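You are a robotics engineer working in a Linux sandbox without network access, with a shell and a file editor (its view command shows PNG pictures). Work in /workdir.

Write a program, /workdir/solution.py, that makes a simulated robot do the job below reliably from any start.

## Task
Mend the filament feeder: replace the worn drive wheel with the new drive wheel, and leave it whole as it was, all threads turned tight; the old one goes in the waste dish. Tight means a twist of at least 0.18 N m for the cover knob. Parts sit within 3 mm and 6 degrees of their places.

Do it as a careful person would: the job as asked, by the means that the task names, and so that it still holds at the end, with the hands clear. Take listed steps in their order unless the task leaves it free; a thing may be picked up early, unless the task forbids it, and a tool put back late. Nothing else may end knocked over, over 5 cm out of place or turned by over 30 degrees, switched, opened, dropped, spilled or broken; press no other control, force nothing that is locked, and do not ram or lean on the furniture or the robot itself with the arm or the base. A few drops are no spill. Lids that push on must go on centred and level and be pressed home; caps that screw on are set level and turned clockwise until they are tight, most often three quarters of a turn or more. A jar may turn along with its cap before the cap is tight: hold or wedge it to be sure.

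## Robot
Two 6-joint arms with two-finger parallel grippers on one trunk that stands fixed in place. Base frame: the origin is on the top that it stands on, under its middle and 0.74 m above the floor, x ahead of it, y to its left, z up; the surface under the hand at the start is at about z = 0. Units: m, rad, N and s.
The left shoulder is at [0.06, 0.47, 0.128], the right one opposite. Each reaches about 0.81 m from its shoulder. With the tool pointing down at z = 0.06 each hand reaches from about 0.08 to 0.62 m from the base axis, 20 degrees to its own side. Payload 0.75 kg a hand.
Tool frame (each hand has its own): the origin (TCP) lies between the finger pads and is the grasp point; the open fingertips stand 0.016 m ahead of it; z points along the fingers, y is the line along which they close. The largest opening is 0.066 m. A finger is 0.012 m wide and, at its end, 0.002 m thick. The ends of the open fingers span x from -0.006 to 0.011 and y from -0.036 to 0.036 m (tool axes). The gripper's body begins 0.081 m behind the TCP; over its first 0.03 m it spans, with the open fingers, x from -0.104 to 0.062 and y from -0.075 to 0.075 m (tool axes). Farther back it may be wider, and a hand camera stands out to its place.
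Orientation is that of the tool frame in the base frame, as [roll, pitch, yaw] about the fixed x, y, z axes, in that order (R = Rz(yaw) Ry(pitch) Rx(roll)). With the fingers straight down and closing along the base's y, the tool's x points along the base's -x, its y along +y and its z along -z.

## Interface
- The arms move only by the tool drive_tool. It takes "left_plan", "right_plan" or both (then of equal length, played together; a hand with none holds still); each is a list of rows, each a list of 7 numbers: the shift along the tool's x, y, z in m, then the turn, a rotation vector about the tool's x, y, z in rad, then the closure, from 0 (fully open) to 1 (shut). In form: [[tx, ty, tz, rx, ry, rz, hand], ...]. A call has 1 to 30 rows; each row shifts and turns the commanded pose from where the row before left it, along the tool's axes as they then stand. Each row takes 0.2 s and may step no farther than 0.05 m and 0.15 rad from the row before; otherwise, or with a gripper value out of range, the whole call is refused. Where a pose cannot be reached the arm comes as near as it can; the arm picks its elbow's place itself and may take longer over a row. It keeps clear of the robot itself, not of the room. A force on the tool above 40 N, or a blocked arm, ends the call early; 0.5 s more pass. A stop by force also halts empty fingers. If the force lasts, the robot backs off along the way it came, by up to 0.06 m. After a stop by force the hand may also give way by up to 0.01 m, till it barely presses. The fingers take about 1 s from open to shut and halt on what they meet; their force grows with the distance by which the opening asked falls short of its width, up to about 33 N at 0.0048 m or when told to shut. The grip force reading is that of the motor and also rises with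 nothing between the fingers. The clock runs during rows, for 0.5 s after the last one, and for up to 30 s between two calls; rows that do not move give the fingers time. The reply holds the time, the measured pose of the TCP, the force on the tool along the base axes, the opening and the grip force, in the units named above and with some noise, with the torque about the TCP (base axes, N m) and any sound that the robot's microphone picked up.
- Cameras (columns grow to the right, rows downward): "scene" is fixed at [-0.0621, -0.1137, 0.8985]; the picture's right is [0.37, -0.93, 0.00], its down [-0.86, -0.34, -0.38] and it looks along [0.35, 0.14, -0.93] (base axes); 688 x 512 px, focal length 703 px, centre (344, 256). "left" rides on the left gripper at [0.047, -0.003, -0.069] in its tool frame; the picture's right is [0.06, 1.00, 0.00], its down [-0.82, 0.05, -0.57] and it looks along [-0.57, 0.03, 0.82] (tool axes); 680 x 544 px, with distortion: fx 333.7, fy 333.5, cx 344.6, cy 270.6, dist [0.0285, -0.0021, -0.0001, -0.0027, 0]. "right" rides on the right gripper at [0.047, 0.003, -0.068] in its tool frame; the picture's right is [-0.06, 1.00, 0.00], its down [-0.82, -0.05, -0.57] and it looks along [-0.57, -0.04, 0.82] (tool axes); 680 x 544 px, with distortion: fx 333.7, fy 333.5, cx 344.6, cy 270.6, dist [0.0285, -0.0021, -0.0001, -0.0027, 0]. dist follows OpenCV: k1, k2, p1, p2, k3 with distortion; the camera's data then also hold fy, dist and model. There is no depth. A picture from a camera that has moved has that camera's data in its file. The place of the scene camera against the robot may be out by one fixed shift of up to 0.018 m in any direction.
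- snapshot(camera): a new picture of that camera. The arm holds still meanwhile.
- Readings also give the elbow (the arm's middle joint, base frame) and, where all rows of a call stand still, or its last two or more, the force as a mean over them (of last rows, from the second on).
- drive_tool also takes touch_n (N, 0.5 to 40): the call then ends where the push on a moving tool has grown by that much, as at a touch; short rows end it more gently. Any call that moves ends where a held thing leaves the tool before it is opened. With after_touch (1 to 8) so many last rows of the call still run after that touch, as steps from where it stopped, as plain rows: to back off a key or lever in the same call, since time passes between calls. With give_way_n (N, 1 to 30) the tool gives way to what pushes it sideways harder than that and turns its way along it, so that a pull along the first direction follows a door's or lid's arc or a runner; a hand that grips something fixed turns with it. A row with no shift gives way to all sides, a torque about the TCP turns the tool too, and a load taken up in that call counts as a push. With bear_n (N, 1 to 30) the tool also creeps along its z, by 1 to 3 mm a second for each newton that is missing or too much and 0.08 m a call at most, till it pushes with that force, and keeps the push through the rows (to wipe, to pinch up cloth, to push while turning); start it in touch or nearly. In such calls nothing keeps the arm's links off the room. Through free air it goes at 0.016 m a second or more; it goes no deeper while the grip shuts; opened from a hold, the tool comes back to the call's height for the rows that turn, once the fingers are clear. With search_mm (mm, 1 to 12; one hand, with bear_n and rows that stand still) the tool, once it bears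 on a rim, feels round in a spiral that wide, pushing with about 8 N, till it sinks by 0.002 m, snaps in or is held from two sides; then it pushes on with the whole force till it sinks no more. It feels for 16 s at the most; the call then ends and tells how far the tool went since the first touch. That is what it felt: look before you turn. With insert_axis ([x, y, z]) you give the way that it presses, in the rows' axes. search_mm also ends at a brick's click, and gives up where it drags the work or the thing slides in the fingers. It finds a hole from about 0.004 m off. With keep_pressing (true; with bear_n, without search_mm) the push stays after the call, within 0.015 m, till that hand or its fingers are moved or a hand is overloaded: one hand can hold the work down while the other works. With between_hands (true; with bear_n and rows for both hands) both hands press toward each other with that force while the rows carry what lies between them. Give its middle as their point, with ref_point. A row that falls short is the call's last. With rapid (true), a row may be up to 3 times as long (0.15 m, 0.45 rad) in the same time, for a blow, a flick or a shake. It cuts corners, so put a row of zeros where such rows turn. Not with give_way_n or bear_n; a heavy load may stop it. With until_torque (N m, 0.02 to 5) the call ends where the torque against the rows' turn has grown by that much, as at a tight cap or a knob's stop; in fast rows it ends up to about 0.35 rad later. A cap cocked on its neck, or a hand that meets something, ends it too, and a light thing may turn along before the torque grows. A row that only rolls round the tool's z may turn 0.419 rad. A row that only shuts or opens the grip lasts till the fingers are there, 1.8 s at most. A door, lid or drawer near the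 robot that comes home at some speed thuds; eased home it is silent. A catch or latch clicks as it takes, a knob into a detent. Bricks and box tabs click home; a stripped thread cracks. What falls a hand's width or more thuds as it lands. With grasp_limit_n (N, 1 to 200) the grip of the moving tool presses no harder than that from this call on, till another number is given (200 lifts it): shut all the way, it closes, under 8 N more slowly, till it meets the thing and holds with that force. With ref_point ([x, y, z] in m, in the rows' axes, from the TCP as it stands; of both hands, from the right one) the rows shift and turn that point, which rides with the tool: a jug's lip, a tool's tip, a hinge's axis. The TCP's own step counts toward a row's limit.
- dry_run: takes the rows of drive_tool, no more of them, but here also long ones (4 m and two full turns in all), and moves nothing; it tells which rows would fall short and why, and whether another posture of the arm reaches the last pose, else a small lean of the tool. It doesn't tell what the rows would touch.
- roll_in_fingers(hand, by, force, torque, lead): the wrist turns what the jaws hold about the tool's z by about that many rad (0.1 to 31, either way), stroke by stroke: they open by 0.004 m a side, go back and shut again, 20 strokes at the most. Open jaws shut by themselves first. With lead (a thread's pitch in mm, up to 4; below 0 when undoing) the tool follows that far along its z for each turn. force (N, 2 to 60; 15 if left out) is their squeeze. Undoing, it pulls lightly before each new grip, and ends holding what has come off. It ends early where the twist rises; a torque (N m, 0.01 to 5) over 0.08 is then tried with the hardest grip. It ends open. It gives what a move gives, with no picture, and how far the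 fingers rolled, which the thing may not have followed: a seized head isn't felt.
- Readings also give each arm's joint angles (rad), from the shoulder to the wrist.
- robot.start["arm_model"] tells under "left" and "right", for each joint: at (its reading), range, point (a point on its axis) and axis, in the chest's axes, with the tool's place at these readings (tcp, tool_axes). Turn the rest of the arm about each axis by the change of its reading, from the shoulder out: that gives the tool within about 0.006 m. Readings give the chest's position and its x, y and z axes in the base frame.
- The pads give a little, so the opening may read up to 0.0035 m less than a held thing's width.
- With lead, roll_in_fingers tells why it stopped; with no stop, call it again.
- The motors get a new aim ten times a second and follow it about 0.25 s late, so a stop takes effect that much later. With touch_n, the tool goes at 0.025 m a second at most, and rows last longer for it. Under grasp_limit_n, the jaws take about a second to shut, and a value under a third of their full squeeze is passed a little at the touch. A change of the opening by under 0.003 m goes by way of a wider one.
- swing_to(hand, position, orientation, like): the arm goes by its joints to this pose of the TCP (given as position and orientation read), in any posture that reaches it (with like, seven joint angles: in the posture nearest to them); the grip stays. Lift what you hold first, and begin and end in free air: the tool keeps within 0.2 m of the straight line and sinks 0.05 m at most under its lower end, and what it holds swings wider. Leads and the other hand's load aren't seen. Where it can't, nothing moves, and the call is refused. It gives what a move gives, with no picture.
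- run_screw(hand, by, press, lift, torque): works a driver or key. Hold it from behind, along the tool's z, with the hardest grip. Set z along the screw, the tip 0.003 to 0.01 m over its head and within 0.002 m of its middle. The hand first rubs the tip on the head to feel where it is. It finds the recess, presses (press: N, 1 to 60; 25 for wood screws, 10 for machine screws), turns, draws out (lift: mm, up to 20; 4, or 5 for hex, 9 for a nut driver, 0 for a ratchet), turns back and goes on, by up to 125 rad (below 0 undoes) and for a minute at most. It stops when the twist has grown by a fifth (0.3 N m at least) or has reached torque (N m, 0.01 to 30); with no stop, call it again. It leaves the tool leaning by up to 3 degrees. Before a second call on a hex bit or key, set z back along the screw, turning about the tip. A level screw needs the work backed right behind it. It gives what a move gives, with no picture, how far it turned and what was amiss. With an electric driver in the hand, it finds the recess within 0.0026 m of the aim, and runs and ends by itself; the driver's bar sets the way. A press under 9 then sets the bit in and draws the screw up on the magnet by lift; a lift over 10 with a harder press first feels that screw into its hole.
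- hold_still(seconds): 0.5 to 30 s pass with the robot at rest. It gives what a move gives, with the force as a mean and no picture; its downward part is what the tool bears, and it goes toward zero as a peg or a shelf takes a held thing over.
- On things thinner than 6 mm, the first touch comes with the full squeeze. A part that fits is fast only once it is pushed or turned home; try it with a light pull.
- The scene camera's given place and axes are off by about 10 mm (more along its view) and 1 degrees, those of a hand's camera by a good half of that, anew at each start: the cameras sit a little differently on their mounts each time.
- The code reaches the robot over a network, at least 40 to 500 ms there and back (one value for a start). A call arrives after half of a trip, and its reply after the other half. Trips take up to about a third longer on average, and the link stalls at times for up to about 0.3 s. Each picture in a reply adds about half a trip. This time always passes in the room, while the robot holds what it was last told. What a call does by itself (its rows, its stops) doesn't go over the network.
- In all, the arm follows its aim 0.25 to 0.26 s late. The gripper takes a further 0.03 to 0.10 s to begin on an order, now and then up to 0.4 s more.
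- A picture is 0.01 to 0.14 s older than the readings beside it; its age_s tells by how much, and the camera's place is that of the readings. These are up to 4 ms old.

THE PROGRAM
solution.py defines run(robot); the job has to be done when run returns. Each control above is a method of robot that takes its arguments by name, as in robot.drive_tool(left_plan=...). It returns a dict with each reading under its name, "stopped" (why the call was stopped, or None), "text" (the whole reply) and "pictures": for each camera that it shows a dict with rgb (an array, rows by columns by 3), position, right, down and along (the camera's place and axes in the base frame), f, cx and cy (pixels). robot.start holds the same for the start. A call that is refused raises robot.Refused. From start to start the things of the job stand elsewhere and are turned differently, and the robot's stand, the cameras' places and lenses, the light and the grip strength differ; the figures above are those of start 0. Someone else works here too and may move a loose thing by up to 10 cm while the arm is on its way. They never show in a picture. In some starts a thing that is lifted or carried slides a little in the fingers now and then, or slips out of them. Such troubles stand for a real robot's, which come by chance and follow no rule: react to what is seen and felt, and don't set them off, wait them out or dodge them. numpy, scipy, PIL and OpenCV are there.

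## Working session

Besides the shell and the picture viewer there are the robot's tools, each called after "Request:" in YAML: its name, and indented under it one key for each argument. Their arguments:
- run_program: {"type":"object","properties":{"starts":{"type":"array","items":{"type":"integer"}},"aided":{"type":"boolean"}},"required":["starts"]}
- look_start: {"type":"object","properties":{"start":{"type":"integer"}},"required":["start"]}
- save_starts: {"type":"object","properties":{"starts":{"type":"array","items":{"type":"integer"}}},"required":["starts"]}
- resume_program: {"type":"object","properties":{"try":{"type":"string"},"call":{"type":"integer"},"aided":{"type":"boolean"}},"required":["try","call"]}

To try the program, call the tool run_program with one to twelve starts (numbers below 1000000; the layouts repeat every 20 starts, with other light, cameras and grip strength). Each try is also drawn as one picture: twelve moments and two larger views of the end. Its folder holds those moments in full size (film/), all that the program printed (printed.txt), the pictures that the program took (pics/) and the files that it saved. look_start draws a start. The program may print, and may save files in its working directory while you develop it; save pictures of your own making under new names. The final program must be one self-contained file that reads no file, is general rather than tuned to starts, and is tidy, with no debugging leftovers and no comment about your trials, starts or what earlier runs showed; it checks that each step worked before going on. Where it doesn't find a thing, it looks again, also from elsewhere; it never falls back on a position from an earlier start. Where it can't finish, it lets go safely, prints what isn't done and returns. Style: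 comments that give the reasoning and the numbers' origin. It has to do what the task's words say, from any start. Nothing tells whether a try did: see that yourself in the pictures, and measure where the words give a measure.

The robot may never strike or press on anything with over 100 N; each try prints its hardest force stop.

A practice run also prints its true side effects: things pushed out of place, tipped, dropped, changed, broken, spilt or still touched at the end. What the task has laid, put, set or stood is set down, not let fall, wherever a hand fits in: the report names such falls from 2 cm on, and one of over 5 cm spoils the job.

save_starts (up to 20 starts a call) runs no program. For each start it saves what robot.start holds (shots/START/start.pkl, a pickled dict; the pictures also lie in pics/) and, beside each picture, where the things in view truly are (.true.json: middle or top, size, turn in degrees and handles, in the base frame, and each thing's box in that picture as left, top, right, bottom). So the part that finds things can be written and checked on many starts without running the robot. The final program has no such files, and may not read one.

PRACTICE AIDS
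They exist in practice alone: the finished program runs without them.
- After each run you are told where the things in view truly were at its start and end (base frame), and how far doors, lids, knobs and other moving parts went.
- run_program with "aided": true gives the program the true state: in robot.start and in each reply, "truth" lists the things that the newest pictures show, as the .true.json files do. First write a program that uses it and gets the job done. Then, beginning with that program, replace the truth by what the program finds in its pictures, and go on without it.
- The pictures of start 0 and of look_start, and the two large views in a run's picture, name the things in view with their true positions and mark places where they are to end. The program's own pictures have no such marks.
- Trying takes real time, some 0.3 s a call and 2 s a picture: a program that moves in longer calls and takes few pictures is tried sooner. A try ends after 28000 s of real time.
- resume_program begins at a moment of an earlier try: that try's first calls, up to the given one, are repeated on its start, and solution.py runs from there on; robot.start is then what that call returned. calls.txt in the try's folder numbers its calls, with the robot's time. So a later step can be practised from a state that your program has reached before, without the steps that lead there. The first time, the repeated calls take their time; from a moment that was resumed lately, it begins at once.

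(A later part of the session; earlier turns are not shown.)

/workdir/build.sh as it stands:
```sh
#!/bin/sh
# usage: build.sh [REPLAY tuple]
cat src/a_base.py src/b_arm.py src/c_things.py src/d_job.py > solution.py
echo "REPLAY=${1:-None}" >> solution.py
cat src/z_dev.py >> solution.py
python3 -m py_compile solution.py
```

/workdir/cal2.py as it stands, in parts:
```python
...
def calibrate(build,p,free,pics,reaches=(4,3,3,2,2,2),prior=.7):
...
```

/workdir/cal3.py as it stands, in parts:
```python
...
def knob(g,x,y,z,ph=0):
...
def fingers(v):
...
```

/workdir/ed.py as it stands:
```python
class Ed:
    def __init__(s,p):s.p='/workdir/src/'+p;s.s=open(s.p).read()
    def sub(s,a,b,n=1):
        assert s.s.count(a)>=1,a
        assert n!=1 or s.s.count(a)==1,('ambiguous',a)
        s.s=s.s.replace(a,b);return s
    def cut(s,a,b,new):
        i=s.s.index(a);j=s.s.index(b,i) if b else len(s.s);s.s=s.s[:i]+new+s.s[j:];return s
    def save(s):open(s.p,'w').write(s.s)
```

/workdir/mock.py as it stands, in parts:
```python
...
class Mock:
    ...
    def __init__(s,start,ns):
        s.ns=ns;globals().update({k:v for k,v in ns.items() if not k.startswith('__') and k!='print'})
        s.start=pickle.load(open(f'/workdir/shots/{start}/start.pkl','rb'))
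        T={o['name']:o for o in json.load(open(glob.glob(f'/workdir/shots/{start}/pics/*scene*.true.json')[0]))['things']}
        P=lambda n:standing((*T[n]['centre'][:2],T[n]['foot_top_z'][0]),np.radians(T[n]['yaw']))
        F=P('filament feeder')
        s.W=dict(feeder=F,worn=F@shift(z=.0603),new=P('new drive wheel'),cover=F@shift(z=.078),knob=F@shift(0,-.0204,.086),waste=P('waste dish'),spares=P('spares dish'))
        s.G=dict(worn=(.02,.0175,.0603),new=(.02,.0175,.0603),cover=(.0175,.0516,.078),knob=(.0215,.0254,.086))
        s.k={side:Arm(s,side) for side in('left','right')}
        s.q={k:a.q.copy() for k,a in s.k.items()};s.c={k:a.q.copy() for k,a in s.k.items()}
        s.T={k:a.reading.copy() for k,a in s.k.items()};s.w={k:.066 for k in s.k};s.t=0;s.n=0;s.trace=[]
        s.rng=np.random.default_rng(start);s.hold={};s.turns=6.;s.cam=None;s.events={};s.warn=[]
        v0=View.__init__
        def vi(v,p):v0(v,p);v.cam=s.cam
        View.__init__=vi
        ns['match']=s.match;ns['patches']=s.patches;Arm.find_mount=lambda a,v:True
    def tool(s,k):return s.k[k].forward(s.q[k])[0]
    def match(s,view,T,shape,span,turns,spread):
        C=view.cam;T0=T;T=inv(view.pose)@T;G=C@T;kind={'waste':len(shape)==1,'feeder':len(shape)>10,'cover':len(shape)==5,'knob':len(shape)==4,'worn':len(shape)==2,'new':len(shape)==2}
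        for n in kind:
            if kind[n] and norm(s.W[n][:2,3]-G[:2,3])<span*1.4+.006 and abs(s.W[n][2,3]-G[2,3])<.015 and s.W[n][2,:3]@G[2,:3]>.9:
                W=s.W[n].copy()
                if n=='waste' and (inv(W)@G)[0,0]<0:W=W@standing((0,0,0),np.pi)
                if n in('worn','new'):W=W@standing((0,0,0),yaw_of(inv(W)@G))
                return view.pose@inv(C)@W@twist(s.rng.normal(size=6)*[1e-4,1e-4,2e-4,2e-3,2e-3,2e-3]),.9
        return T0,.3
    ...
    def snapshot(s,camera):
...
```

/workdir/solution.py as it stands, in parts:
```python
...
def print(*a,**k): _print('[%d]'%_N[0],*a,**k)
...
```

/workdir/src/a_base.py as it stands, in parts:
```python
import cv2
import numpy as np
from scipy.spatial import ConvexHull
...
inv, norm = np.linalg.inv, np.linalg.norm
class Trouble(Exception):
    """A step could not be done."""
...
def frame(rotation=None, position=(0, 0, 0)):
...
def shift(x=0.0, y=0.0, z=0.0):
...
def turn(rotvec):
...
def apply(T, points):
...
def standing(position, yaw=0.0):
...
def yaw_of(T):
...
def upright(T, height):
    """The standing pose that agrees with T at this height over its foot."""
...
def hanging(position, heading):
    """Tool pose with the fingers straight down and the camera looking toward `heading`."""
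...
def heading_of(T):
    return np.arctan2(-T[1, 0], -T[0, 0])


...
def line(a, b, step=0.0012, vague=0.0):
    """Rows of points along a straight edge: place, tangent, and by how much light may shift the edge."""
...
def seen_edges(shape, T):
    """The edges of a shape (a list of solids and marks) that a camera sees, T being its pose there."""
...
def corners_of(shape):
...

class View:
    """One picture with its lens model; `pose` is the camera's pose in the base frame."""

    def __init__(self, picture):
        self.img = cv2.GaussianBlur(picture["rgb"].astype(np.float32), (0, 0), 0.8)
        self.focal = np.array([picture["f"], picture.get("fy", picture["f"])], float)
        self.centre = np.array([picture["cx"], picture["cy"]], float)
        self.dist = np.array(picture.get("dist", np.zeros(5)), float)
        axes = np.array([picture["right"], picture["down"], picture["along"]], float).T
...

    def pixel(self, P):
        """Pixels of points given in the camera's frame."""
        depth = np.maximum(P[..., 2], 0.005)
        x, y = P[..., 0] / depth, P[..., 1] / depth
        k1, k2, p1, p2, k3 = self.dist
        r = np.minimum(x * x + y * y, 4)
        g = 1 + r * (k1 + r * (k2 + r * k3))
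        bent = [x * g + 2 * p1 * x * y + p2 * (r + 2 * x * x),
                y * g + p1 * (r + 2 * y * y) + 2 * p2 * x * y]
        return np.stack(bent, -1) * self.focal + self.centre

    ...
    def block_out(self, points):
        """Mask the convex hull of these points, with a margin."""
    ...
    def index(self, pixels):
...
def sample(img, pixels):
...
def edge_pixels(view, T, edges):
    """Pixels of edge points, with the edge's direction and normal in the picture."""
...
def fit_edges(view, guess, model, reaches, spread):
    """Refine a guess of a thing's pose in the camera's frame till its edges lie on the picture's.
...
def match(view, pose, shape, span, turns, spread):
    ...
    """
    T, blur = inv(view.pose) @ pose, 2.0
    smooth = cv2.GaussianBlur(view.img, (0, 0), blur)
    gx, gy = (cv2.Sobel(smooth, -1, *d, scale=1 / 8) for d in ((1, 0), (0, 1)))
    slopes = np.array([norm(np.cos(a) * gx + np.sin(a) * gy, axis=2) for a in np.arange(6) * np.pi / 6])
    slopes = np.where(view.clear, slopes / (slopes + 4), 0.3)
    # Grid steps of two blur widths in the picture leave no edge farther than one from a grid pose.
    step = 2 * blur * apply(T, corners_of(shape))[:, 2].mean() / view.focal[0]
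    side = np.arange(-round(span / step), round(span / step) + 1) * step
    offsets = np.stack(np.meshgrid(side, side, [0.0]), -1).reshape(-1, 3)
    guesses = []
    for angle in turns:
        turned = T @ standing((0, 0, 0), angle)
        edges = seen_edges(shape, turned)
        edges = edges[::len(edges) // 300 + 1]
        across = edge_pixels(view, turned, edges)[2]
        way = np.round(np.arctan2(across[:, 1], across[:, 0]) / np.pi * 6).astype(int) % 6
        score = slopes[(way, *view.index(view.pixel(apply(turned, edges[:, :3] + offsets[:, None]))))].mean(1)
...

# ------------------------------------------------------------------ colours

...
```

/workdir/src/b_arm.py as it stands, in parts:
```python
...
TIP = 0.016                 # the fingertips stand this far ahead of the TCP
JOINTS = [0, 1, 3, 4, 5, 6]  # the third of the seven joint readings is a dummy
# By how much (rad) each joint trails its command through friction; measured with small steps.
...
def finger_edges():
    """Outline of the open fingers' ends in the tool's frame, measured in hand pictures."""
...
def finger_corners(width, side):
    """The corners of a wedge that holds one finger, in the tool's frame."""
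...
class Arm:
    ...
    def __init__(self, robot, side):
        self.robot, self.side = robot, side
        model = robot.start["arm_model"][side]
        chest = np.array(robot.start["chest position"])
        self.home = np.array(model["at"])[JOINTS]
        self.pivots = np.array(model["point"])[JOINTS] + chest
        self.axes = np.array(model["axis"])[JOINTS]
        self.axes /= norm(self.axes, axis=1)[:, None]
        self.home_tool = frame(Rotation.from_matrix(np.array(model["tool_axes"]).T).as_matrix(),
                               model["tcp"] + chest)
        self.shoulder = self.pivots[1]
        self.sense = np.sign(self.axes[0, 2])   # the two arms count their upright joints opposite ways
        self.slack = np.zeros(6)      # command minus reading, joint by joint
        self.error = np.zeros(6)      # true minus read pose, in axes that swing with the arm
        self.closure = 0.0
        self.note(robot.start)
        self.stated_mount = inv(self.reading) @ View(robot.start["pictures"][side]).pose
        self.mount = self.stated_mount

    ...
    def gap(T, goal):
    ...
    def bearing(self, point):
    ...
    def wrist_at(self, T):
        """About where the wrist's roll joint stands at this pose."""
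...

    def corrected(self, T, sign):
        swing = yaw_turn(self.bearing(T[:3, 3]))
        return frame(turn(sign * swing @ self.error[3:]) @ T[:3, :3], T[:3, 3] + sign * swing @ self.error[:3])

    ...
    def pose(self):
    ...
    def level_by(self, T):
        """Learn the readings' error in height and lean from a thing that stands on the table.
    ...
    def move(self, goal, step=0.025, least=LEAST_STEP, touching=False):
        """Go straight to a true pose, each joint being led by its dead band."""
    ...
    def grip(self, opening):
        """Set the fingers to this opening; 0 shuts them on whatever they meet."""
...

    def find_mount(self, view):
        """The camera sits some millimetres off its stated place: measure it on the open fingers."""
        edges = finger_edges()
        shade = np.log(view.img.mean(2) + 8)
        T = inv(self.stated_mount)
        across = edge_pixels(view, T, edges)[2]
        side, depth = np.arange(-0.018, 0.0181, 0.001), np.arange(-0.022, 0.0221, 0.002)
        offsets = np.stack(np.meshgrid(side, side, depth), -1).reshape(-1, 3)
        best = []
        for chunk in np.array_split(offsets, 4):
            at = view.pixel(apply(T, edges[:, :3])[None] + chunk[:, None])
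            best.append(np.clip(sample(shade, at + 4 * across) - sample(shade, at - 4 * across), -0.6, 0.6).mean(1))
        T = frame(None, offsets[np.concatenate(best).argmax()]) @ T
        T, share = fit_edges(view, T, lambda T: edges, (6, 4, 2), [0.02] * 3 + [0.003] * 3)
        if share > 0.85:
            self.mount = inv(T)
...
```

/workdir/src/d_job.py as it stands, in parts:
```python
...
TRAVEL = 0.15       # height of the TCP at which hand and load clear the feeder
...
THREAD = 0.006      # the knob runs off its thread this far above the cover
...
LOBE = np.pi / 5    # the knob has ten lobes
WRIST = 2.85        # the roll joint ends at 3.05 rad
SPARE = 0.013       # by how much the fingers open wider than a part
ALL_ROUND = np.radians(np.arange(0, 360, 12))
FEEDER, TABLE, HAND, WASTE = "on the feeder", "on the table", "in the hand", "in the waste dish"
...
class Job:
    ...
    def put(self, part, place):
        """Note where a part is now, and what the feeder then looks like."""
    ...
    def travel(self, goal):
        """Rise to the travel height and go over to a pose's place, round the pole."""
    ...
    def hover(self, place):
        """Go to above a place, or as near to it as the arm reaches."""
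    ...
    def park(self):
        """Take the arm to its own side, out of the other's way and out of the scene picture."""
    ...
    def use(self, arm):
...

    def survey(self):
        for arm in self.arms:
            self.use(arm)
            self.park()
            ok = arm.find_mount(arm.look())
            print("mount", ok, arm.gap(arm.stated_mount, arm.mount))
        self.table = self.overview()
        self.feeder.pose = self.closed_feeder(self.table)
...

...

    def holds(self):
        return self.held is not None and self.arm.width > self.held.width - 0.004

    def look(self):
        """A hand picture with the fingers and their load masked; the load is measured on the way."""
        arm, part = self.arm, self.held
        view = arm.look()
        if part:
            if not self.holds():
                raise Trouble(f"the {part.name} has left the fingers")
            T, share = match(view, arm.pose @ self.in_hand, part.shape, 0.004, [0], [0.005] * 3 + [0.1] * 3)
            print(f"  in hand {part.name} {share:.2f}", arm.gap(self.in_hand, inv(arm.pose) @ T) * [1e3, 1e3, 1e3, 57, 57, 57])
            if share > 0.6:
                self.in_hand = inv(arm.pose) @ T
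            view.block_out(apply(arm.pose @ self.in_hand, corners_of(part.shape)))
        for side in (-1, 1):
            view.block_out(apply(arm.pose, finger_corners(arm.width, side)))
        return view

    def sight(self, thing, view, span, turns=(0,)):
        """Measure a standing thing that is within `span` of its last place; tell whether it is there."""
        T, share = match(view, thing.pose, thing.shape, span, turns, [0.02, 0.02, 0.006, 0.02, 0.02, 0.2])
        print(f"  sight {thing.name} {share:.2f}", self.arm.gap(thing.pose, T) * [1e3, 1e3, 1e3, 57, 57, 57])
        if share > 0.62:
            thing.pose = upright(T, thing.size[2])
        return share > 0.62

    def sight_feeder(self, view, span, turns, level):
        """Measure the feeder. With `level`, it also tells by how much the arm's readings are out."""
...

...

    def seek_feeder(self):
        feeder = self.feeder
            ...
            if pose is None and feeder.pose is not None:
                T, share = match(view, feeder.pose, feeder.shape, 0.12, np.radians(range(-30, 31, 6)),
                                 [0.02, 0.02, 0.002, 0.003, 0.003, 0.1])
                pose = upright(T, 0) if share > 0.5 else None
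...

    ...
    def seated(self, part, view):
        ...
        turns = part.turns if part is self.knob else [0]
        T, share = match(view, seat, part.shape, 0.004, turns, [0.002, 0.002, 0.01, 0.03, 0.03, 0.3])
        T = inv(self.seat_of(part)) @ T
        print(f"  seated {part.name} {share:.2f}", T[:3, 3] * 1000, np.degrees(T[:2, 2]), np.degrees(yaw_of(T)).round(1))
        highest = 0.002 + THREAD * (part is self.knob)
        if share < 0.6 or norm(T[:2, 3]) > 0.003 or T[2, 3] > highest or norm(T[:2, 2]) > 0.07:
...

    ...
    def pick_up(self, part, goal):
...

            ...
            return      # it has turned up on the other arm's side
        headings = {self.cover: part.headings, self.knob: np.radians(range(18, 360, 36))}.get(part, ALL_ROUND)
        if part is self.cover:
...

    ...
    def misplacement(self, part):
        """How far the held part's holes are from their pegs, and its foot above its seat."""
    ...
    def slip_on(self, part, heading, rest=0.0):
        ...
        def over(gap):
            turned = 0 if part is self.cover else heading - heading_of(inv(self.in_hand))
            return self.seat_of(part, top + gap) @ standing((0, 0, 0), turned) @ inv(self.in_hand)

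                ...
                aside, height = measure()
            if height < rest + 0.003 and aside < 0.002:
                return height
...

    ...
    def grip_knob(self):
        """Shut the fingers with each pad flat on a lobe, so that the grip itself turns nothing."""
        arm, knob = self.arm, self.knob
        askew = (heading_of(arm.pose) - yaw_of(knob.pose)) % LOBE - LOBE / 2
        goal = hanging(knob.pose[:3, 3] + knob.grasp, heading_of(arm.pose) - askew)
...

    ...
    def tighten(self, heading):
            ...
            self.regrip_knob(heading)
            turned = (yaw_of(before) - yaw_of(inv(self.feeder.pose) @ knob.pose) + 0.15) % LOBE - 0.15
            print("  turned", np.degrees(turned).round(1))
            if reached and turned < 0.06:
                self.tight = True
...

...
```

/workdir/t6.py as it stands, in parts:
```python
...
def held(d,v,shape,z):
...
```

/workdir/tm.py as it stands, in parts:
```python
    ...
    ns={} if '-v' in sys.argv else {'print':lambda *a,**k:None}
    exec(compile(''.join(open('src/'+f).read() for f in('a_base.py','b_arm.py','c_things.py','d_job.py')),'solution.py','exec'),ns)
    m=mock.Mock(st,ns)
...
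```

```bash
cd /workdir && mkdir -p old/src_3 && cp src/* old/src_3/
cat > /tmp/e4.py <<'EOF'
import sys;sys.path.insert(0,'/workdir')
from ed import Ed
e=Ed('a_base.py')
e.sub('import cv2\n','from functools import cached_property\n\nimport cv2\n')
e.sub('''    return np.arctan2(-T[1, 0], -T[0, 0])
''','''    return np.arctan2(-T[0, 1], T[1, 1])


def tilt_of(T):
    """The angle between a frame's z axis and the plumb line."""
    return np.arccos(min(1.0, abs(T[2, 2])))


def turned(T, angles):
    return [T @ standing((0, 0, 0), angle) for angle in angles]
''')
e.sub('''    def pixel(self, P):''','''    @cached_property
    def slopes(self):
        """How clearly the colour changes at each pixel, from 0 to 1, in each of six directions."""
        smooth = cv2.GaussianBlur(self.img, (0, 0), SEARCH_BLUR)
        gx, gy = (cv2.Sobel(smooth, -1, *d, scale=1 / 8) for d in ((1, 0), (0, 1)))
        slopes = np.array([norm(np.cos(a) * gx + np.sin(a) * gy, axis=2) for a in np.arange(6) * np.pi / 6])
        return slopes / (slopes + 4)

    def pixel(self, P):''')
e.sub('''class View:''','''SEARCH_BLUR = 2.0   # pixels


class View:''')
e.cut('def match(','# ------------------------------------------------------------------ colours','''def match(view, guesses, shape, span, spread):
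    """Fit a shape that lies up to `span` aside of one of these poses.

    A grid of poses is scored by the picture's slopes across the shape's edges, and the best few
    are refined. Returns the pose and the share of the edges that were found in place.
    """
    eye, slopes, scored = inv(view.pose), np.where(view.clear, view.slopes, 0.3), []
    for T in eye @ np.array(guesses):
        # Grid steps of two blur widths in the picture leave no edge farther than one from a grid pose.
        step = 2 * SEARCH_BLUR * max(0.05, apply(T, corners_of(shape))[:, 2].mean()) / view.focal[0]
        side = np.arange(-round(span / step), round(span / step) + 1) * step
        offsets = np.stack(np.meshgrid(side, side, [0.0]), -1).reshape(-1, 3) @ eye[:3, :3].T
        edges = seen_edges(shape, T)
        edges = edges[::len(edges) // 300 + 1]
        across = edge_pixels(view, T, edges)[2]
        way = np.round(np.arctan2(across[:, 1], across[:, 0]) / np.pi * 6).astype(int) % 6
        score = slopes[(way, *view.index(view.pixel(apply(T, edges[:, :3]) + offsets[:, None])))].mean(1)
        scored += [(score[k], shift(*offsets[k]) @ T) for k in np.argsort(score)[-2:]]
    best = [T for _, T in sorted(scored, key=lambda pair: -pair[0])]
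    starts = ((best[0], (14, 10, 7, 4, 3, 2)), (best[0], (6, 4, 3, 2)), (best[1], (6, 4, 3, 2)),
              (eye @ guesses[0], (4, 3, 2, 2)))
    T, share = best_of(fit_edges(view, T, lambda T: seen_edges(shape, T), reaches, spread) for T, reaches in starts)
    return view.pose @ T, share


def best_of(fits):
    return max(fits, key=lambda fit: fit[1], default=(None, 0.0))


''')
e.sub('''        side = np.arange(-round(span / step), round(span / step) + 1) * step
''','''        side = np.arange(-np.ceil(span / step), np.ceil(span / step) + 1) * step
''')
e.save()

e=Ed('b_arm.py')
e.cut('    def find_mount',None,'''    def find_mount(self):
        """The camera sits some millimetres off its stated place: measure it on the open fingers.

        Returns its pose in the tool's frame, and the share of the fingers' edges that were found.
        """
        view, edges = self.look(), finger_edges()
        shade = np.log(view.img.mean(2) + 8)
        T = inv(self.stated_mount)
        across = edge_pixels(view, T, edges)[2]
        side, depth = np.arange(-0.018, 0.0181, 0.001), np.arange(-0.022, 0.0221, 0.002)
        offsets = np.stack(np.meshgrid(side, side, depth), -1).reshape(-1, 3)
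        best = []
        for chunk in np.array_split(offsets, 4):
            at = view.pixel(apply(T, edges[:, :3])[None] + chunk[:, None])
            best.append(np.clip(sample(shade, at + 4 * across) - sample(shade, at - 4 * across), -0.6, 0.6).mean(1))
        T = frame(None, offsets[np.concatenate(best).argmax()]) @ T
        T, share = fit_edges(view, T, lambda T: edges, (6, 4, 2), [0.02] * 3 + [0.003] * 3)
        return inv(T), share
''')
e.sub('''        self.shoulder = self.pivots[1]
''','''        self.shoulder, self.wrist = self.pivots[1], apply(inv(self.home_tool), self.pivots[4])
''')
e.sub('''    def corrected(self''','''    def reaches(self, T):
        """Upper arm and forearm add up to 0.606 m; this leaves the elbow bent by 20 degrees."""
        return norm(apply(T, self.wrist) - self.shoulder) < 0.597 and abs(self.wrist_at(T)) < WRIST

    def corrected(self''')
e.sub('''JOINTS = [0, 1, 3''','''WRIST = 2.85                # the roll joint ends at 3.05 rad
JOINTS = [0, 1, 3''')
e.save()

e=Ed('d_job.py')
e.sub("WRIST = 2.85        # the roll joint ends at 3.05 rad\n","")
e.sub('''    def survey(self):
        for arm in self.arms:
            self.use(arm)
            self.park()
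            ok = arm.find_mount(arm.look())
            print("mount", ok, arm.gap(arm.stated_mount, arm.mount))
''','''    def calibrate(self):
        """Measure the hand camera's place with the pale table behind the dark fingers."""
        arm, side, fits = self.arm, np.sign(self.arm.shoulder[1]), []
        for heading in (1.1, 1.7, 0.5):
            self.travel(hanging((0.26, side * 0.47, TRAVEL), -side * heading))
            arm.move(shift(z=-0.04) @ arm.pose)
            fits.append(arm.find_mount())
            if fits[-1][1] > 0.85:
                break
        arm.mount, share = best_of(fits)
        print("mount", [fit[1] for fit in fits], arm.gap(arm.stated_mount, arm.mount) * 1000)
        if share < 0.5:
            raise Trouble(f"the {arm.side} camera does not show its fingers")

    def survey(self):
        for arm in self.arms:
            self.use(arm)
            self.calibrate()
        self.park()
''')
e.cut('    def look(self):','    def sight(self','''    def look(self):
        """A hand picture with the fingers and their load masked; the load is measured on the way."""
        arm = self.arm
        view = arm.look()
        if self.held:
            self.check_hold()
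            self.sight_load(view)
            view.block_out(apply(arm.pose @ self.in_hand, corners_of(self.held.shape)))
        for side in (-1, 1):
            view.block_out(apply(arm.pose, finger_corners(arm.width, side)))
        return view

    def sight_load(self, view):
        """Measure the held part, which may have slid or swung between the pads."""
        tool, part, spread = self.arm.pose, self.held, [0.005] * 3 + [0.1] * 3
        fit = match(view, [tool @ self.in_hand], part.shape, 0.004, spread)
        if fit[1] < 0.75:
            slid = [tool @ shift(z=out) @ frame(turn([0, swing, 0])) @ shift(z=-TIP / 2) @ self.in_hand
                    for swing in np.radians(range(-30, 31, 10)) for out in TIP / 2 + np.array([-0.004, 0, 0.004])]
            fit = best_of([fit, match(view, [T for pose in slid for T in turned(pose, part.turns)], part.shape, 0.006, spread)])
        print(f"  in hand {part.name} {fit[1]:.2f}", self.arm.gap(self.in_hand, inv(tool) @ fit[0]) * [1e3, 1e3, 1e3, 57, 57, 57])
        if fit[1] > 0.65:
            self.in_hand = inv(tool) @ fit[0]

''')
e.sub('''    def holds(self):
        return self.held is not None and self.arm.width > self.held.width - 0.004
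''','''    def holds(self):
        return self.held is not None and self.arm.width > self.held.width - 0.004

    def check_hold(self):
        if not self.holds():
            raise Trouble(f"the {self.held.name} has left the fingers")
''')
e.sub('''        if not self.holds():
            raise Trouble(f"the {part.name} has left the fingers")
''','''        self.check_hold()
''')
e.sub("match(view, thing.pose, thing.shape, span, turns, [","match(view, turned(thing.pose, turns), thing.shape, span, [")
e.sub("share > 0.62","share > 0.72",0)
e.cut('    def sight_feeder','    def seek_feeder','''    def sight_feeder(self, view, span, level):
        """Measure the feeder. With `level`, it also tells by how much the arm's readings are out."""
        arm, feeder = self.arm, self.feeder
        level = level and self.held is not self.cover   # that hides too much of it
        guess = shift(z=-feeder.pose[2, 3]) @ feeder.pose
        spread = [0.02, 0.02, 0.02, 0.06, 0.06, 0.15] if level else [0.02, 0.02, 0.002, 0.003, 0.003, 0.1]
        T, share = match(view, [guess], feeder.shape, 0.004, spread)
        print(f"  feeder {level} {share:.2f}", arm.gap(feeder.pose, T) * [1e3, 1e3, 1e3, 57, 57, 57])
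        # A poor fit that has strayed from the guess may have caught on the wrong edges.
        if share < 0.65 or share < 0.85 and norm(arm.gap(guess, T) / ([0.003] * 3 + [0.03] * 3)) > 1:
            wider = match(view, turned(guess, np.radians(range(-20, 21, 4))), feeder.shape, span, spread)
            T, share = best_of([(T, share), wider])
            print(f"  feeder wide {share:.2f}", arm.gap(feeder.pose, T) * [1e3, 1e3, 1e3, 57, 57, 57])
        if share < 0.65:
            return False
        if level:
            T = inv(view.pose) @ T
            arm.level_by(T)
            view.pose = arm.camera
            T = view.pose @ T
        feeder.pose = upright(T, 0.085)
        return True

    def check_feeder(self, level=False):
        view = self.look()
        if not self.sight_feeder(view, 0.025, level):
            raise Trouble("the feeder is not where it was")
        return view

    def visit_feeder(self):
        self.hover(self.feeder.pose[:3, 3])
        return self.sight_feeder(self.look(), 0.055, True)

''')
e.sub('''match(view, feeder.pose, feeder.shape, 0.12, np.radians(range(-30, 31, 6)),
                                 [0.02''','''match(view, turned(feeder.pose, np.radians(range(-30, 31, 6))), feeder.shape, 0.12,
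                                 [0.02''')
e.sub("match(view, seat, part.shape, 0.004, turns, [","match(view, turned(seat, turns), part.shape, 0.004, [")
e.sub("highest = 0.002 + THREAD","highest = 0.0035 + THREAD")
e.sub("height < rest + 0.003 and aside < 0.002","height < rest + 0.004 and aside < 0.0025")
e.sub("np.radians(range(18, 360, 36))","np.arange(10) * LOBE")
e.sub('"""Shut the fingers with each pad flat on a lobe, so that the grip itself turns nothing."""','"""Shut the fingers with each pad across two lobes: so the grip is firmest and turns nothing by itself."""')
e.sub("askew = (heading_of(arm.pose) - yaw_of(knob.pose)) % LOBE - LOBE / 2","askew = (heading_of(arm.pose) - yaw_of(knob.pose) + LOBE / 2) % LOBE - LOBE / 2")
e.sub('''            turned = 0 if part''','''            spin = 0 if part''').sub("standing((0, 0, 0), turned) @","standing((0, 0, 0), spin) @")
e.sub("            turned = (yaw_of(before)","            gained = (yaw_of(before)").sub("np.degrees(turned)","np.degrees(gained)").sub("turned < 0.06","gained < 0.06")
e.save()
s=open('/workdir/mock.py').read()
s=s.replace("Arm.find_mount=lambda a,v:True","Arm.find_mount=lambda a:(a.stated_mount,1.)")
s=s.replace("def match(s,view,T,shape,span,turns,spread):","def match(s,view,Ts,shape,span,spread):\n        return best_of(s.match1(view,T,shape,span) for T in Ts[:12])\n    def match1(s,view,T,shape,span):")
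open('/workdir/mock.py','w').write(s)
EOF
python3 /tmp/e4.py && ./build.sh && python3 tm.py 0 8 && cat > drop_test.py <<'EOF'

def TEST(self):
    import os
    arm=self.arm;part=self.held;rng=np.random.default_rng(int.from_bytes(os.urandom(4),'big'))
    off=rng.normal(size=2);off*=rng.uniform(0.0012,0.005)/norm(off);up=rng.uniform(0,0.03)
    arm.move(shift(*off,up)@arm.pose);self.check_feeder();self.misplacement(part)
    arm.grip(part.width+0.005);self.put(part,TABLE);arm.grip(part.width+SPARE)
    self.hover(self.feeder.pose[:3,3]);self.look()
    for k in (1,-1):
        self.travel(hanging((*self.feeder.pose[:2,3],TRAVEL),arm.bearing(self.feeder.pose[:3,3])+k*1.3));self.look()
    self.park();r=self.robot.snapshot(camera='scene')
    print('==',[(t['centre'],t['foot_top_z']) for t in r['truth'] if part.name.split()[0] in t['name'] and (part is not self.cover or 'knob' not in t['name'])])
EOF
./build.sh "('020_start118',180)" && cat drop_test.py >> solution.py
```

```text
0 calls 368 time 502 turns 6.0 {'new': [-1.0, -0.0, 60.0], 'cover': [-0.0, -0.0, 78.0], 'knob': [0.0, -20.0, 86.0]} worn [1. 1. 4.] pole 0.022 []
8 calls 475 time 627 turns 6.0 {'new': [-1.0, 1.0, 60.0], 'cover': [-1.0, 0.0, 78.0], 'knob': [0.0, -20.0, 86.0]} worn [2. 1. 4.] pole 0.002 []
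```

Request:
resume_program:
  try: "020_start118"
  call: 180
  aided: true

```text
start 118: the program ran to its end; ended at 253 s after 13 calls; force stops 0; side effects: none; picture: runs/021_start118/film.png
truly, at the start (base frame, m): filament feeder middle [0.308, -0.013, 0.05], turned 108.0 degrees; new drive wheel middle [0.28, 0.18, 0.014], turned 58.0 degrees; feeder cover middle [0.309, -0.012, 0.082], turned 108.0 degrees; cover knob middle [0.328, -0.007, 0.092], turned 108.0 degrees; worn drive wheel middle [0.308, -0.013, 0.068], turned 108.0 degrees; waste top [0.261, -0.168, 0.004], turned 88.0 degrees; waste dish middle [0.261, -0.168, 0.011], turned 88.0 degrees; spares dish middle [0.298, 0.14, 0.007], turned 102.0 degrees
truly, at the end (base frame, m): filament feeder middle [0.31, -0.014, 0.05], turned 112.0 degrees; new drive wheel middle [0.28, 0.18, 0.014], turned 58.0 degrees; feeder cover middle [0.164, -0.011, 0.004], turned 95.0 degrees; cover knob middle [0.155, -0.121, 0.007], turned 93.0 degrees; worn drive wheel middle [0.314, -0.026, 0.069], turned -133.0 degrees; waste top [0.261, -0.168, 0.004], turned 88.0 degrees; waste dish middle [0.261, -0.168, 0.011], turned 88.0 degrees; spares dish middle [0.298, 0.14, 0.007], turned 102.0 degrees
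[182]   in hand worn wheel 0.98 [ 0.04 -0.01 -0.02  0.06  0.   -0.26]
[182]   feeder False 0.81 [-0.07 -0.3  -0.   -0.02 -0.01 -0.1 ]
[182]   offset [-0.84 -3.3  34.57] [-0.16  0.01] 1.2
[193] == [([0.314, -0.026, 0.069], [0.059, 0.079])]
```

```bash
cd /workdir; ls runs | tail -3; tail -5 solution.py
```

```text
020_start113
020_start118
021_start118
    self.hover(self.feeder.pose[:3,3]);self.look()
    for k in (1,-1):
        self.travel(hanging((*self.feeder.pose[:2,3],TRAVEL),arm.bearing(self.feeder.pose[:3,3])+k*1.3));self.look()
    self.park();r=self.robot.snapshot(camera='scene')
    print('==',[(t['centre'],t['foot_top_z']) for t in r['truth'] if part.name.split()[0] in t['name'] and (part is not self.cover or 'knob' not in t['name'])])
```

Request:
resume_program:
  try: "020_start118"
  call: 180
  aided: true

```text
start 118: the program ran to its end; ended at 252 s after 13 calls; force stops 0; side effects: none; picture: runs/022_start118/film.png
truly, at the start (base frame, m): filament feeder middle [0.308, -0.013, 0.05], turned 108.0 degrees; new drive wheel middle [0.28, 0.18, 0.014], turned 58.0 degrees; feeder cover middle [0.309, -0.012, 0.082], turned 108.0 degrees; cover knob middle [0.328, -0.007, 0.092], turned 108.0 degrees; worn drive wheel middle [0.308, -0.013, 0.068], turned 108.0 degrees; waste top [0.261, -0.168, 0.004], turned 88.0 degrees; waste dish middle [0.261, -0.168, 0.011], turned 88.0 degrees; spares dish middle [0.298, 0.14, 0.007], turned 102.0 degrees
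truly, at the end (base frame, m): filament feeder middle [0.31, -0.014, 0.05], turned 112.0 degrees; new drive wheel middle [0.28, 0.18, 0.014], turned 58.0 degrees; feeder cover middle [0.164, -0.011, 0.004], turned 95.0 degrees; cover knob middle [0.155, -0.121, 0.007], turned 93.0 degrees; worn drive wheel middle [0.312, -0.013, 0.08], turned 115.0 degrees; waste top [0.261, -0.168, 0.004], turned 88.0 degrees; waste dish middle [0.261, -0.168, 0.011], turned 88.0 degrees; spares dish middle [0.298, 0.14, 0.007], turned 102.0 degrees
[182]   in hand worn wheel 0.96 [ 0.07  0.02 -0.09 -0.14 -0.1  -0.27]
[182]   feeder False 0.80 [ 0.07 -0.19 -0.14 -0.04 -0.05 -0.01]
[182]   offset [ 0.18 -0.87 34.18] [-0.11  0.01] 1.0
[193] == [([0.312, -0.013, 0.08], [0.069, 0.091])]
```

Request:
resume_program:
  try: "020_start118"
  call: 180
  aided: true

```text
start 118: the program ran to its end; ended at 252 s after 13 calls; force stops 0; side effects: none; picture: runs/023_start118/film.png
truly, at the start (base frame, m): filament feeder middle [0.308, -0.013, 0.05], turned 108.0 degrees; new drive wheel middle [0.28, 0.18, 0.014], turned 58.0 degrees; feeder cover middle [0.309, -0.012, 0.082], turned 108.0 degrees; cover knob middle [0.328, -0.007, 0.092], turned 108.0 degrees; worn drive wheel middle [0.308, -0.013, 0.068], turned 108.0 degrees; waste top [0.261, -0.168, 0.004], turned 88.0 degrees; waste dish middle [0.261, -0.168, 0.011], turned 88.0 degrees; spares dish middle [0.298, 0.14, 0.007], turned 102.0 degrees
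truly, at the end (base frame, m): filament feeder middle [0.31, -0.014, 0.05], turned 112.0 degrees; new drive wheel middle [0.28, 0.18, 0.014], turned 58.0 degrees; feeder cover middle [0.164, -0.011, 0.004], turned 95.0 degrees; cover knob middle [0.155, -0.121, 0.007], turned 93.0 degrees; worn drive wheel middle [0.282, -0.007, 0.068], turned -12.0 degrees; waste top [0.261, -0.168, 0.004], turned 88.0 degrees; waste dish middle [0.261, -0.168, 0.011], turned 88.0 degrees; spares dish middle [0.298, 0.14, 0.007], turned 102.0 degrees
[182]   in hand worn wheel 0.97 [-0.01  0.02  0.07 -0.04 -0.   -0.39]
[182]   feeder False 0.85 [ 0.09 -0.08 -0.14 -0.03 -0.06 -0.07]
[182]   offset [ 2.74  4.95 38.52] [-0.22 -0.08] 1.3
[193] == [([0.282, -0.007, 0.068], [0.06, 0.075])]
```

Request:
resume_program:
  try: "020_start118"
  call: 180
  aided: true

```text
start 118: the program ran to its end; ended at 252 s after 13 calls; force stops 0; side effects: none; picture: runs/024_start118/film.png
truly, at the start (base frame, m): filament feeder middle [0.308, -0.013, 0.05], turned 108.0 degrees; new drive wheel middle [0.28, 0.18, 0.014], turned 58.0 degrees; feeder cover middle [0.309, -0.012, 0.082], turned 108.0 degrees; cover knob middle [0.328, -0.007, 0.092], turned 108.0 degrees; worn drive wheel middle [0.308, -0.013, 0.068], turned 108.0 degrees; waste top [0.261, -0.168, 0.004], turned 88.0 degrees; waste dish middle [0.261, -0.168, 0.011], turned 88.0 degrees; spares dish middle [0.298, 0.14, 0.007], turned 102.0 degrees
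truly, at the end (base frame, m): filament feeder middle [0.31, -0.014, 0.05], turned 112.0 degrees; new drive wheel middle [0.28, 0.18, 0.014], turned 58.0 degrees; feeder cover middle [0.164, -0.011, 0.004], turned 95.0 degrees; cover knob middle [0.155, -0.121, 0.007], turned 93.0 degrees; worn drive wheel middle [0.287, -0.003, 0.069], turned -76.0 degrees; waste top [0.261, -0.168, 0.004], turned 88.0 degrees; waste dish middle [0.261, -0.168, 0.011], turned 88.0 degrees; spares dish middle [0.298, 0.14, 0.007], turned 102.0 degrees
[182]   in hand worn wheel 0.96 [ 0.09 -0.02 -0.1   0.05 -0.09 -0.2 ]
[182]   feeder False 0.82 [ 0.01 -0.13  0.08 -0.01 -0.03  0.02]
[182]   offset [ 0.16  4.5  31.47] [-0.04  0.11] 1.4
[193] == [([0.287, -0.003, 0.069], [0.058, 0.08])]
```

Request:
resume_program:
  try: "020_start118"
  call: 180
  aided: true

```text
start 118: the program ran to its end; ended at 252 s after 13 calls; force stops 0; side effects: none; picture: runs/025_start118/film.png
truly, at the start (base frame, m): filament feeder middle [0.308, -0.013, 0.05], turned 108.0 degrees; new drive wheel middle [0.28, 0.18, 0.014], turned 58.0 degrees; feeder cover middle [0.309, -0.012, 0.082], turned 108.0 degrees; cover knob middle [0.328, -0.007, 0.092], turned 108.0 degrees; worn drive wheel middle [0.308, -0.013, 0.068], turned 108.0 degrees; waste top [0.261, -0.168, 0.004], turned 88.0 degrees; waste dish middle [0.261, -0.168, 0.011], turned 88.0 degrees; spares dish middle [0.298, 0.14, 0.007], turned 102.0 degrees
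truly, at the end (base frame, m): filament feeder middle [0.31, -0.014, 0.05], turned 112.0 degrees; new drive wheel middle [0.28, 0.18, 0.014], turned 58.0 degrees; feeder cover middle [0.164, -0.011, 0.004], turned 95.0 degrees; cover knob middle [0.155, -0.121, 0.007], turned 93.0 degrees; worn drive wheel middle [0.34, -0.027, 0.069], turned 0.0 degrees; waste top [0.261, -0.168, 0.004], turned 88.0 degrees; waste dish middle [0.261, -0.168, 0.011], turned 88.0 degrees; spares dish middle [0.298, 0.14, 0.007], turned 102.0 degrees
[182]   in hand worn wheel 0.96 [ 0.03  0.02  0.01 -0.1   0.02 -0.27]
[182]   feeder False 0.84 [ 0.03 -0.18 -0.19 -0.04 -0.02 -0.07]
[182]   offset [-3.5   1.55 54.03] [-0.31 -0.12] 1.2
[193] == [([0.34, -0.027, 0.069], [0.058, 0.081])]
```

Request:
resume_program:
  try: "020_start118"
  call: 180
  aided: true

```text
start 118: the program ran to its end; ended at 252 s after 13 calls; force stops 0; side effects: none; picture: runs/026_start118/film.png
truly, at the start (base frame, m): filament feeder middle [0.308, -0.013, 0.05], turned 108.0 degrees; new drive wheel middle [0.28, 0.18, 0.014], turned 58.0 degrees; feeder cover middle [0.309, -0.012, 0.082], turned 108.0 degrees; cover knob middle [0.328, -0.007, 0.092], turned 108.0 degrees; worn drive wheel middle [0.308, -0.013, 0.068], turned 108.0 degrees; waste top [0.261, -0.168, 0.004], turned 88.0 degrees; waste dish middle [0.261, -0.168, 0.011], turned 88.0 degrees; spares dish middle [0.298, 0.14, 0.007], turned 102.0 degrees
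truly, at the end (base frame, m): filament feeder middle [0.31, -0.014, 0.05], turned 112.0 degrees; new drive wheel middle [0.28, 0.18, 0.014], turned 58.0 degrees; feeder cover middle [0.164, -0.011, 0.004], turned 95.0 degrees; cover knob middle [0.155, -0.121, 0.007], turned 93.0 degrees; worn drive wheel middle [0.333, -0.022, 0.069], turned 4.0 degrees; waste top [0.261, -0.168, 0.004], turned 88.0 degrees; waste dish middle [0.261, -0.168, 0.011], turned 88.0 degrees; spares dish middle [0.298, 0.14, 0.007], turned 102.0 degrees
[182]   in hand worn wheel 0.97 [ 0.05  0.02 -0.02 -0.08  0.01 -0.3 ]
[182]   feeder False 0.80 [-0.01 -0.16 -0.05 -0.05 -0.03 -0.05]
[182]   offset [-2.86 -0.18 49.12] [-0.29 -0.11] 1.2
[193] == [([0.333, -0.022, 0.069], [0.06, 0.078])]
```

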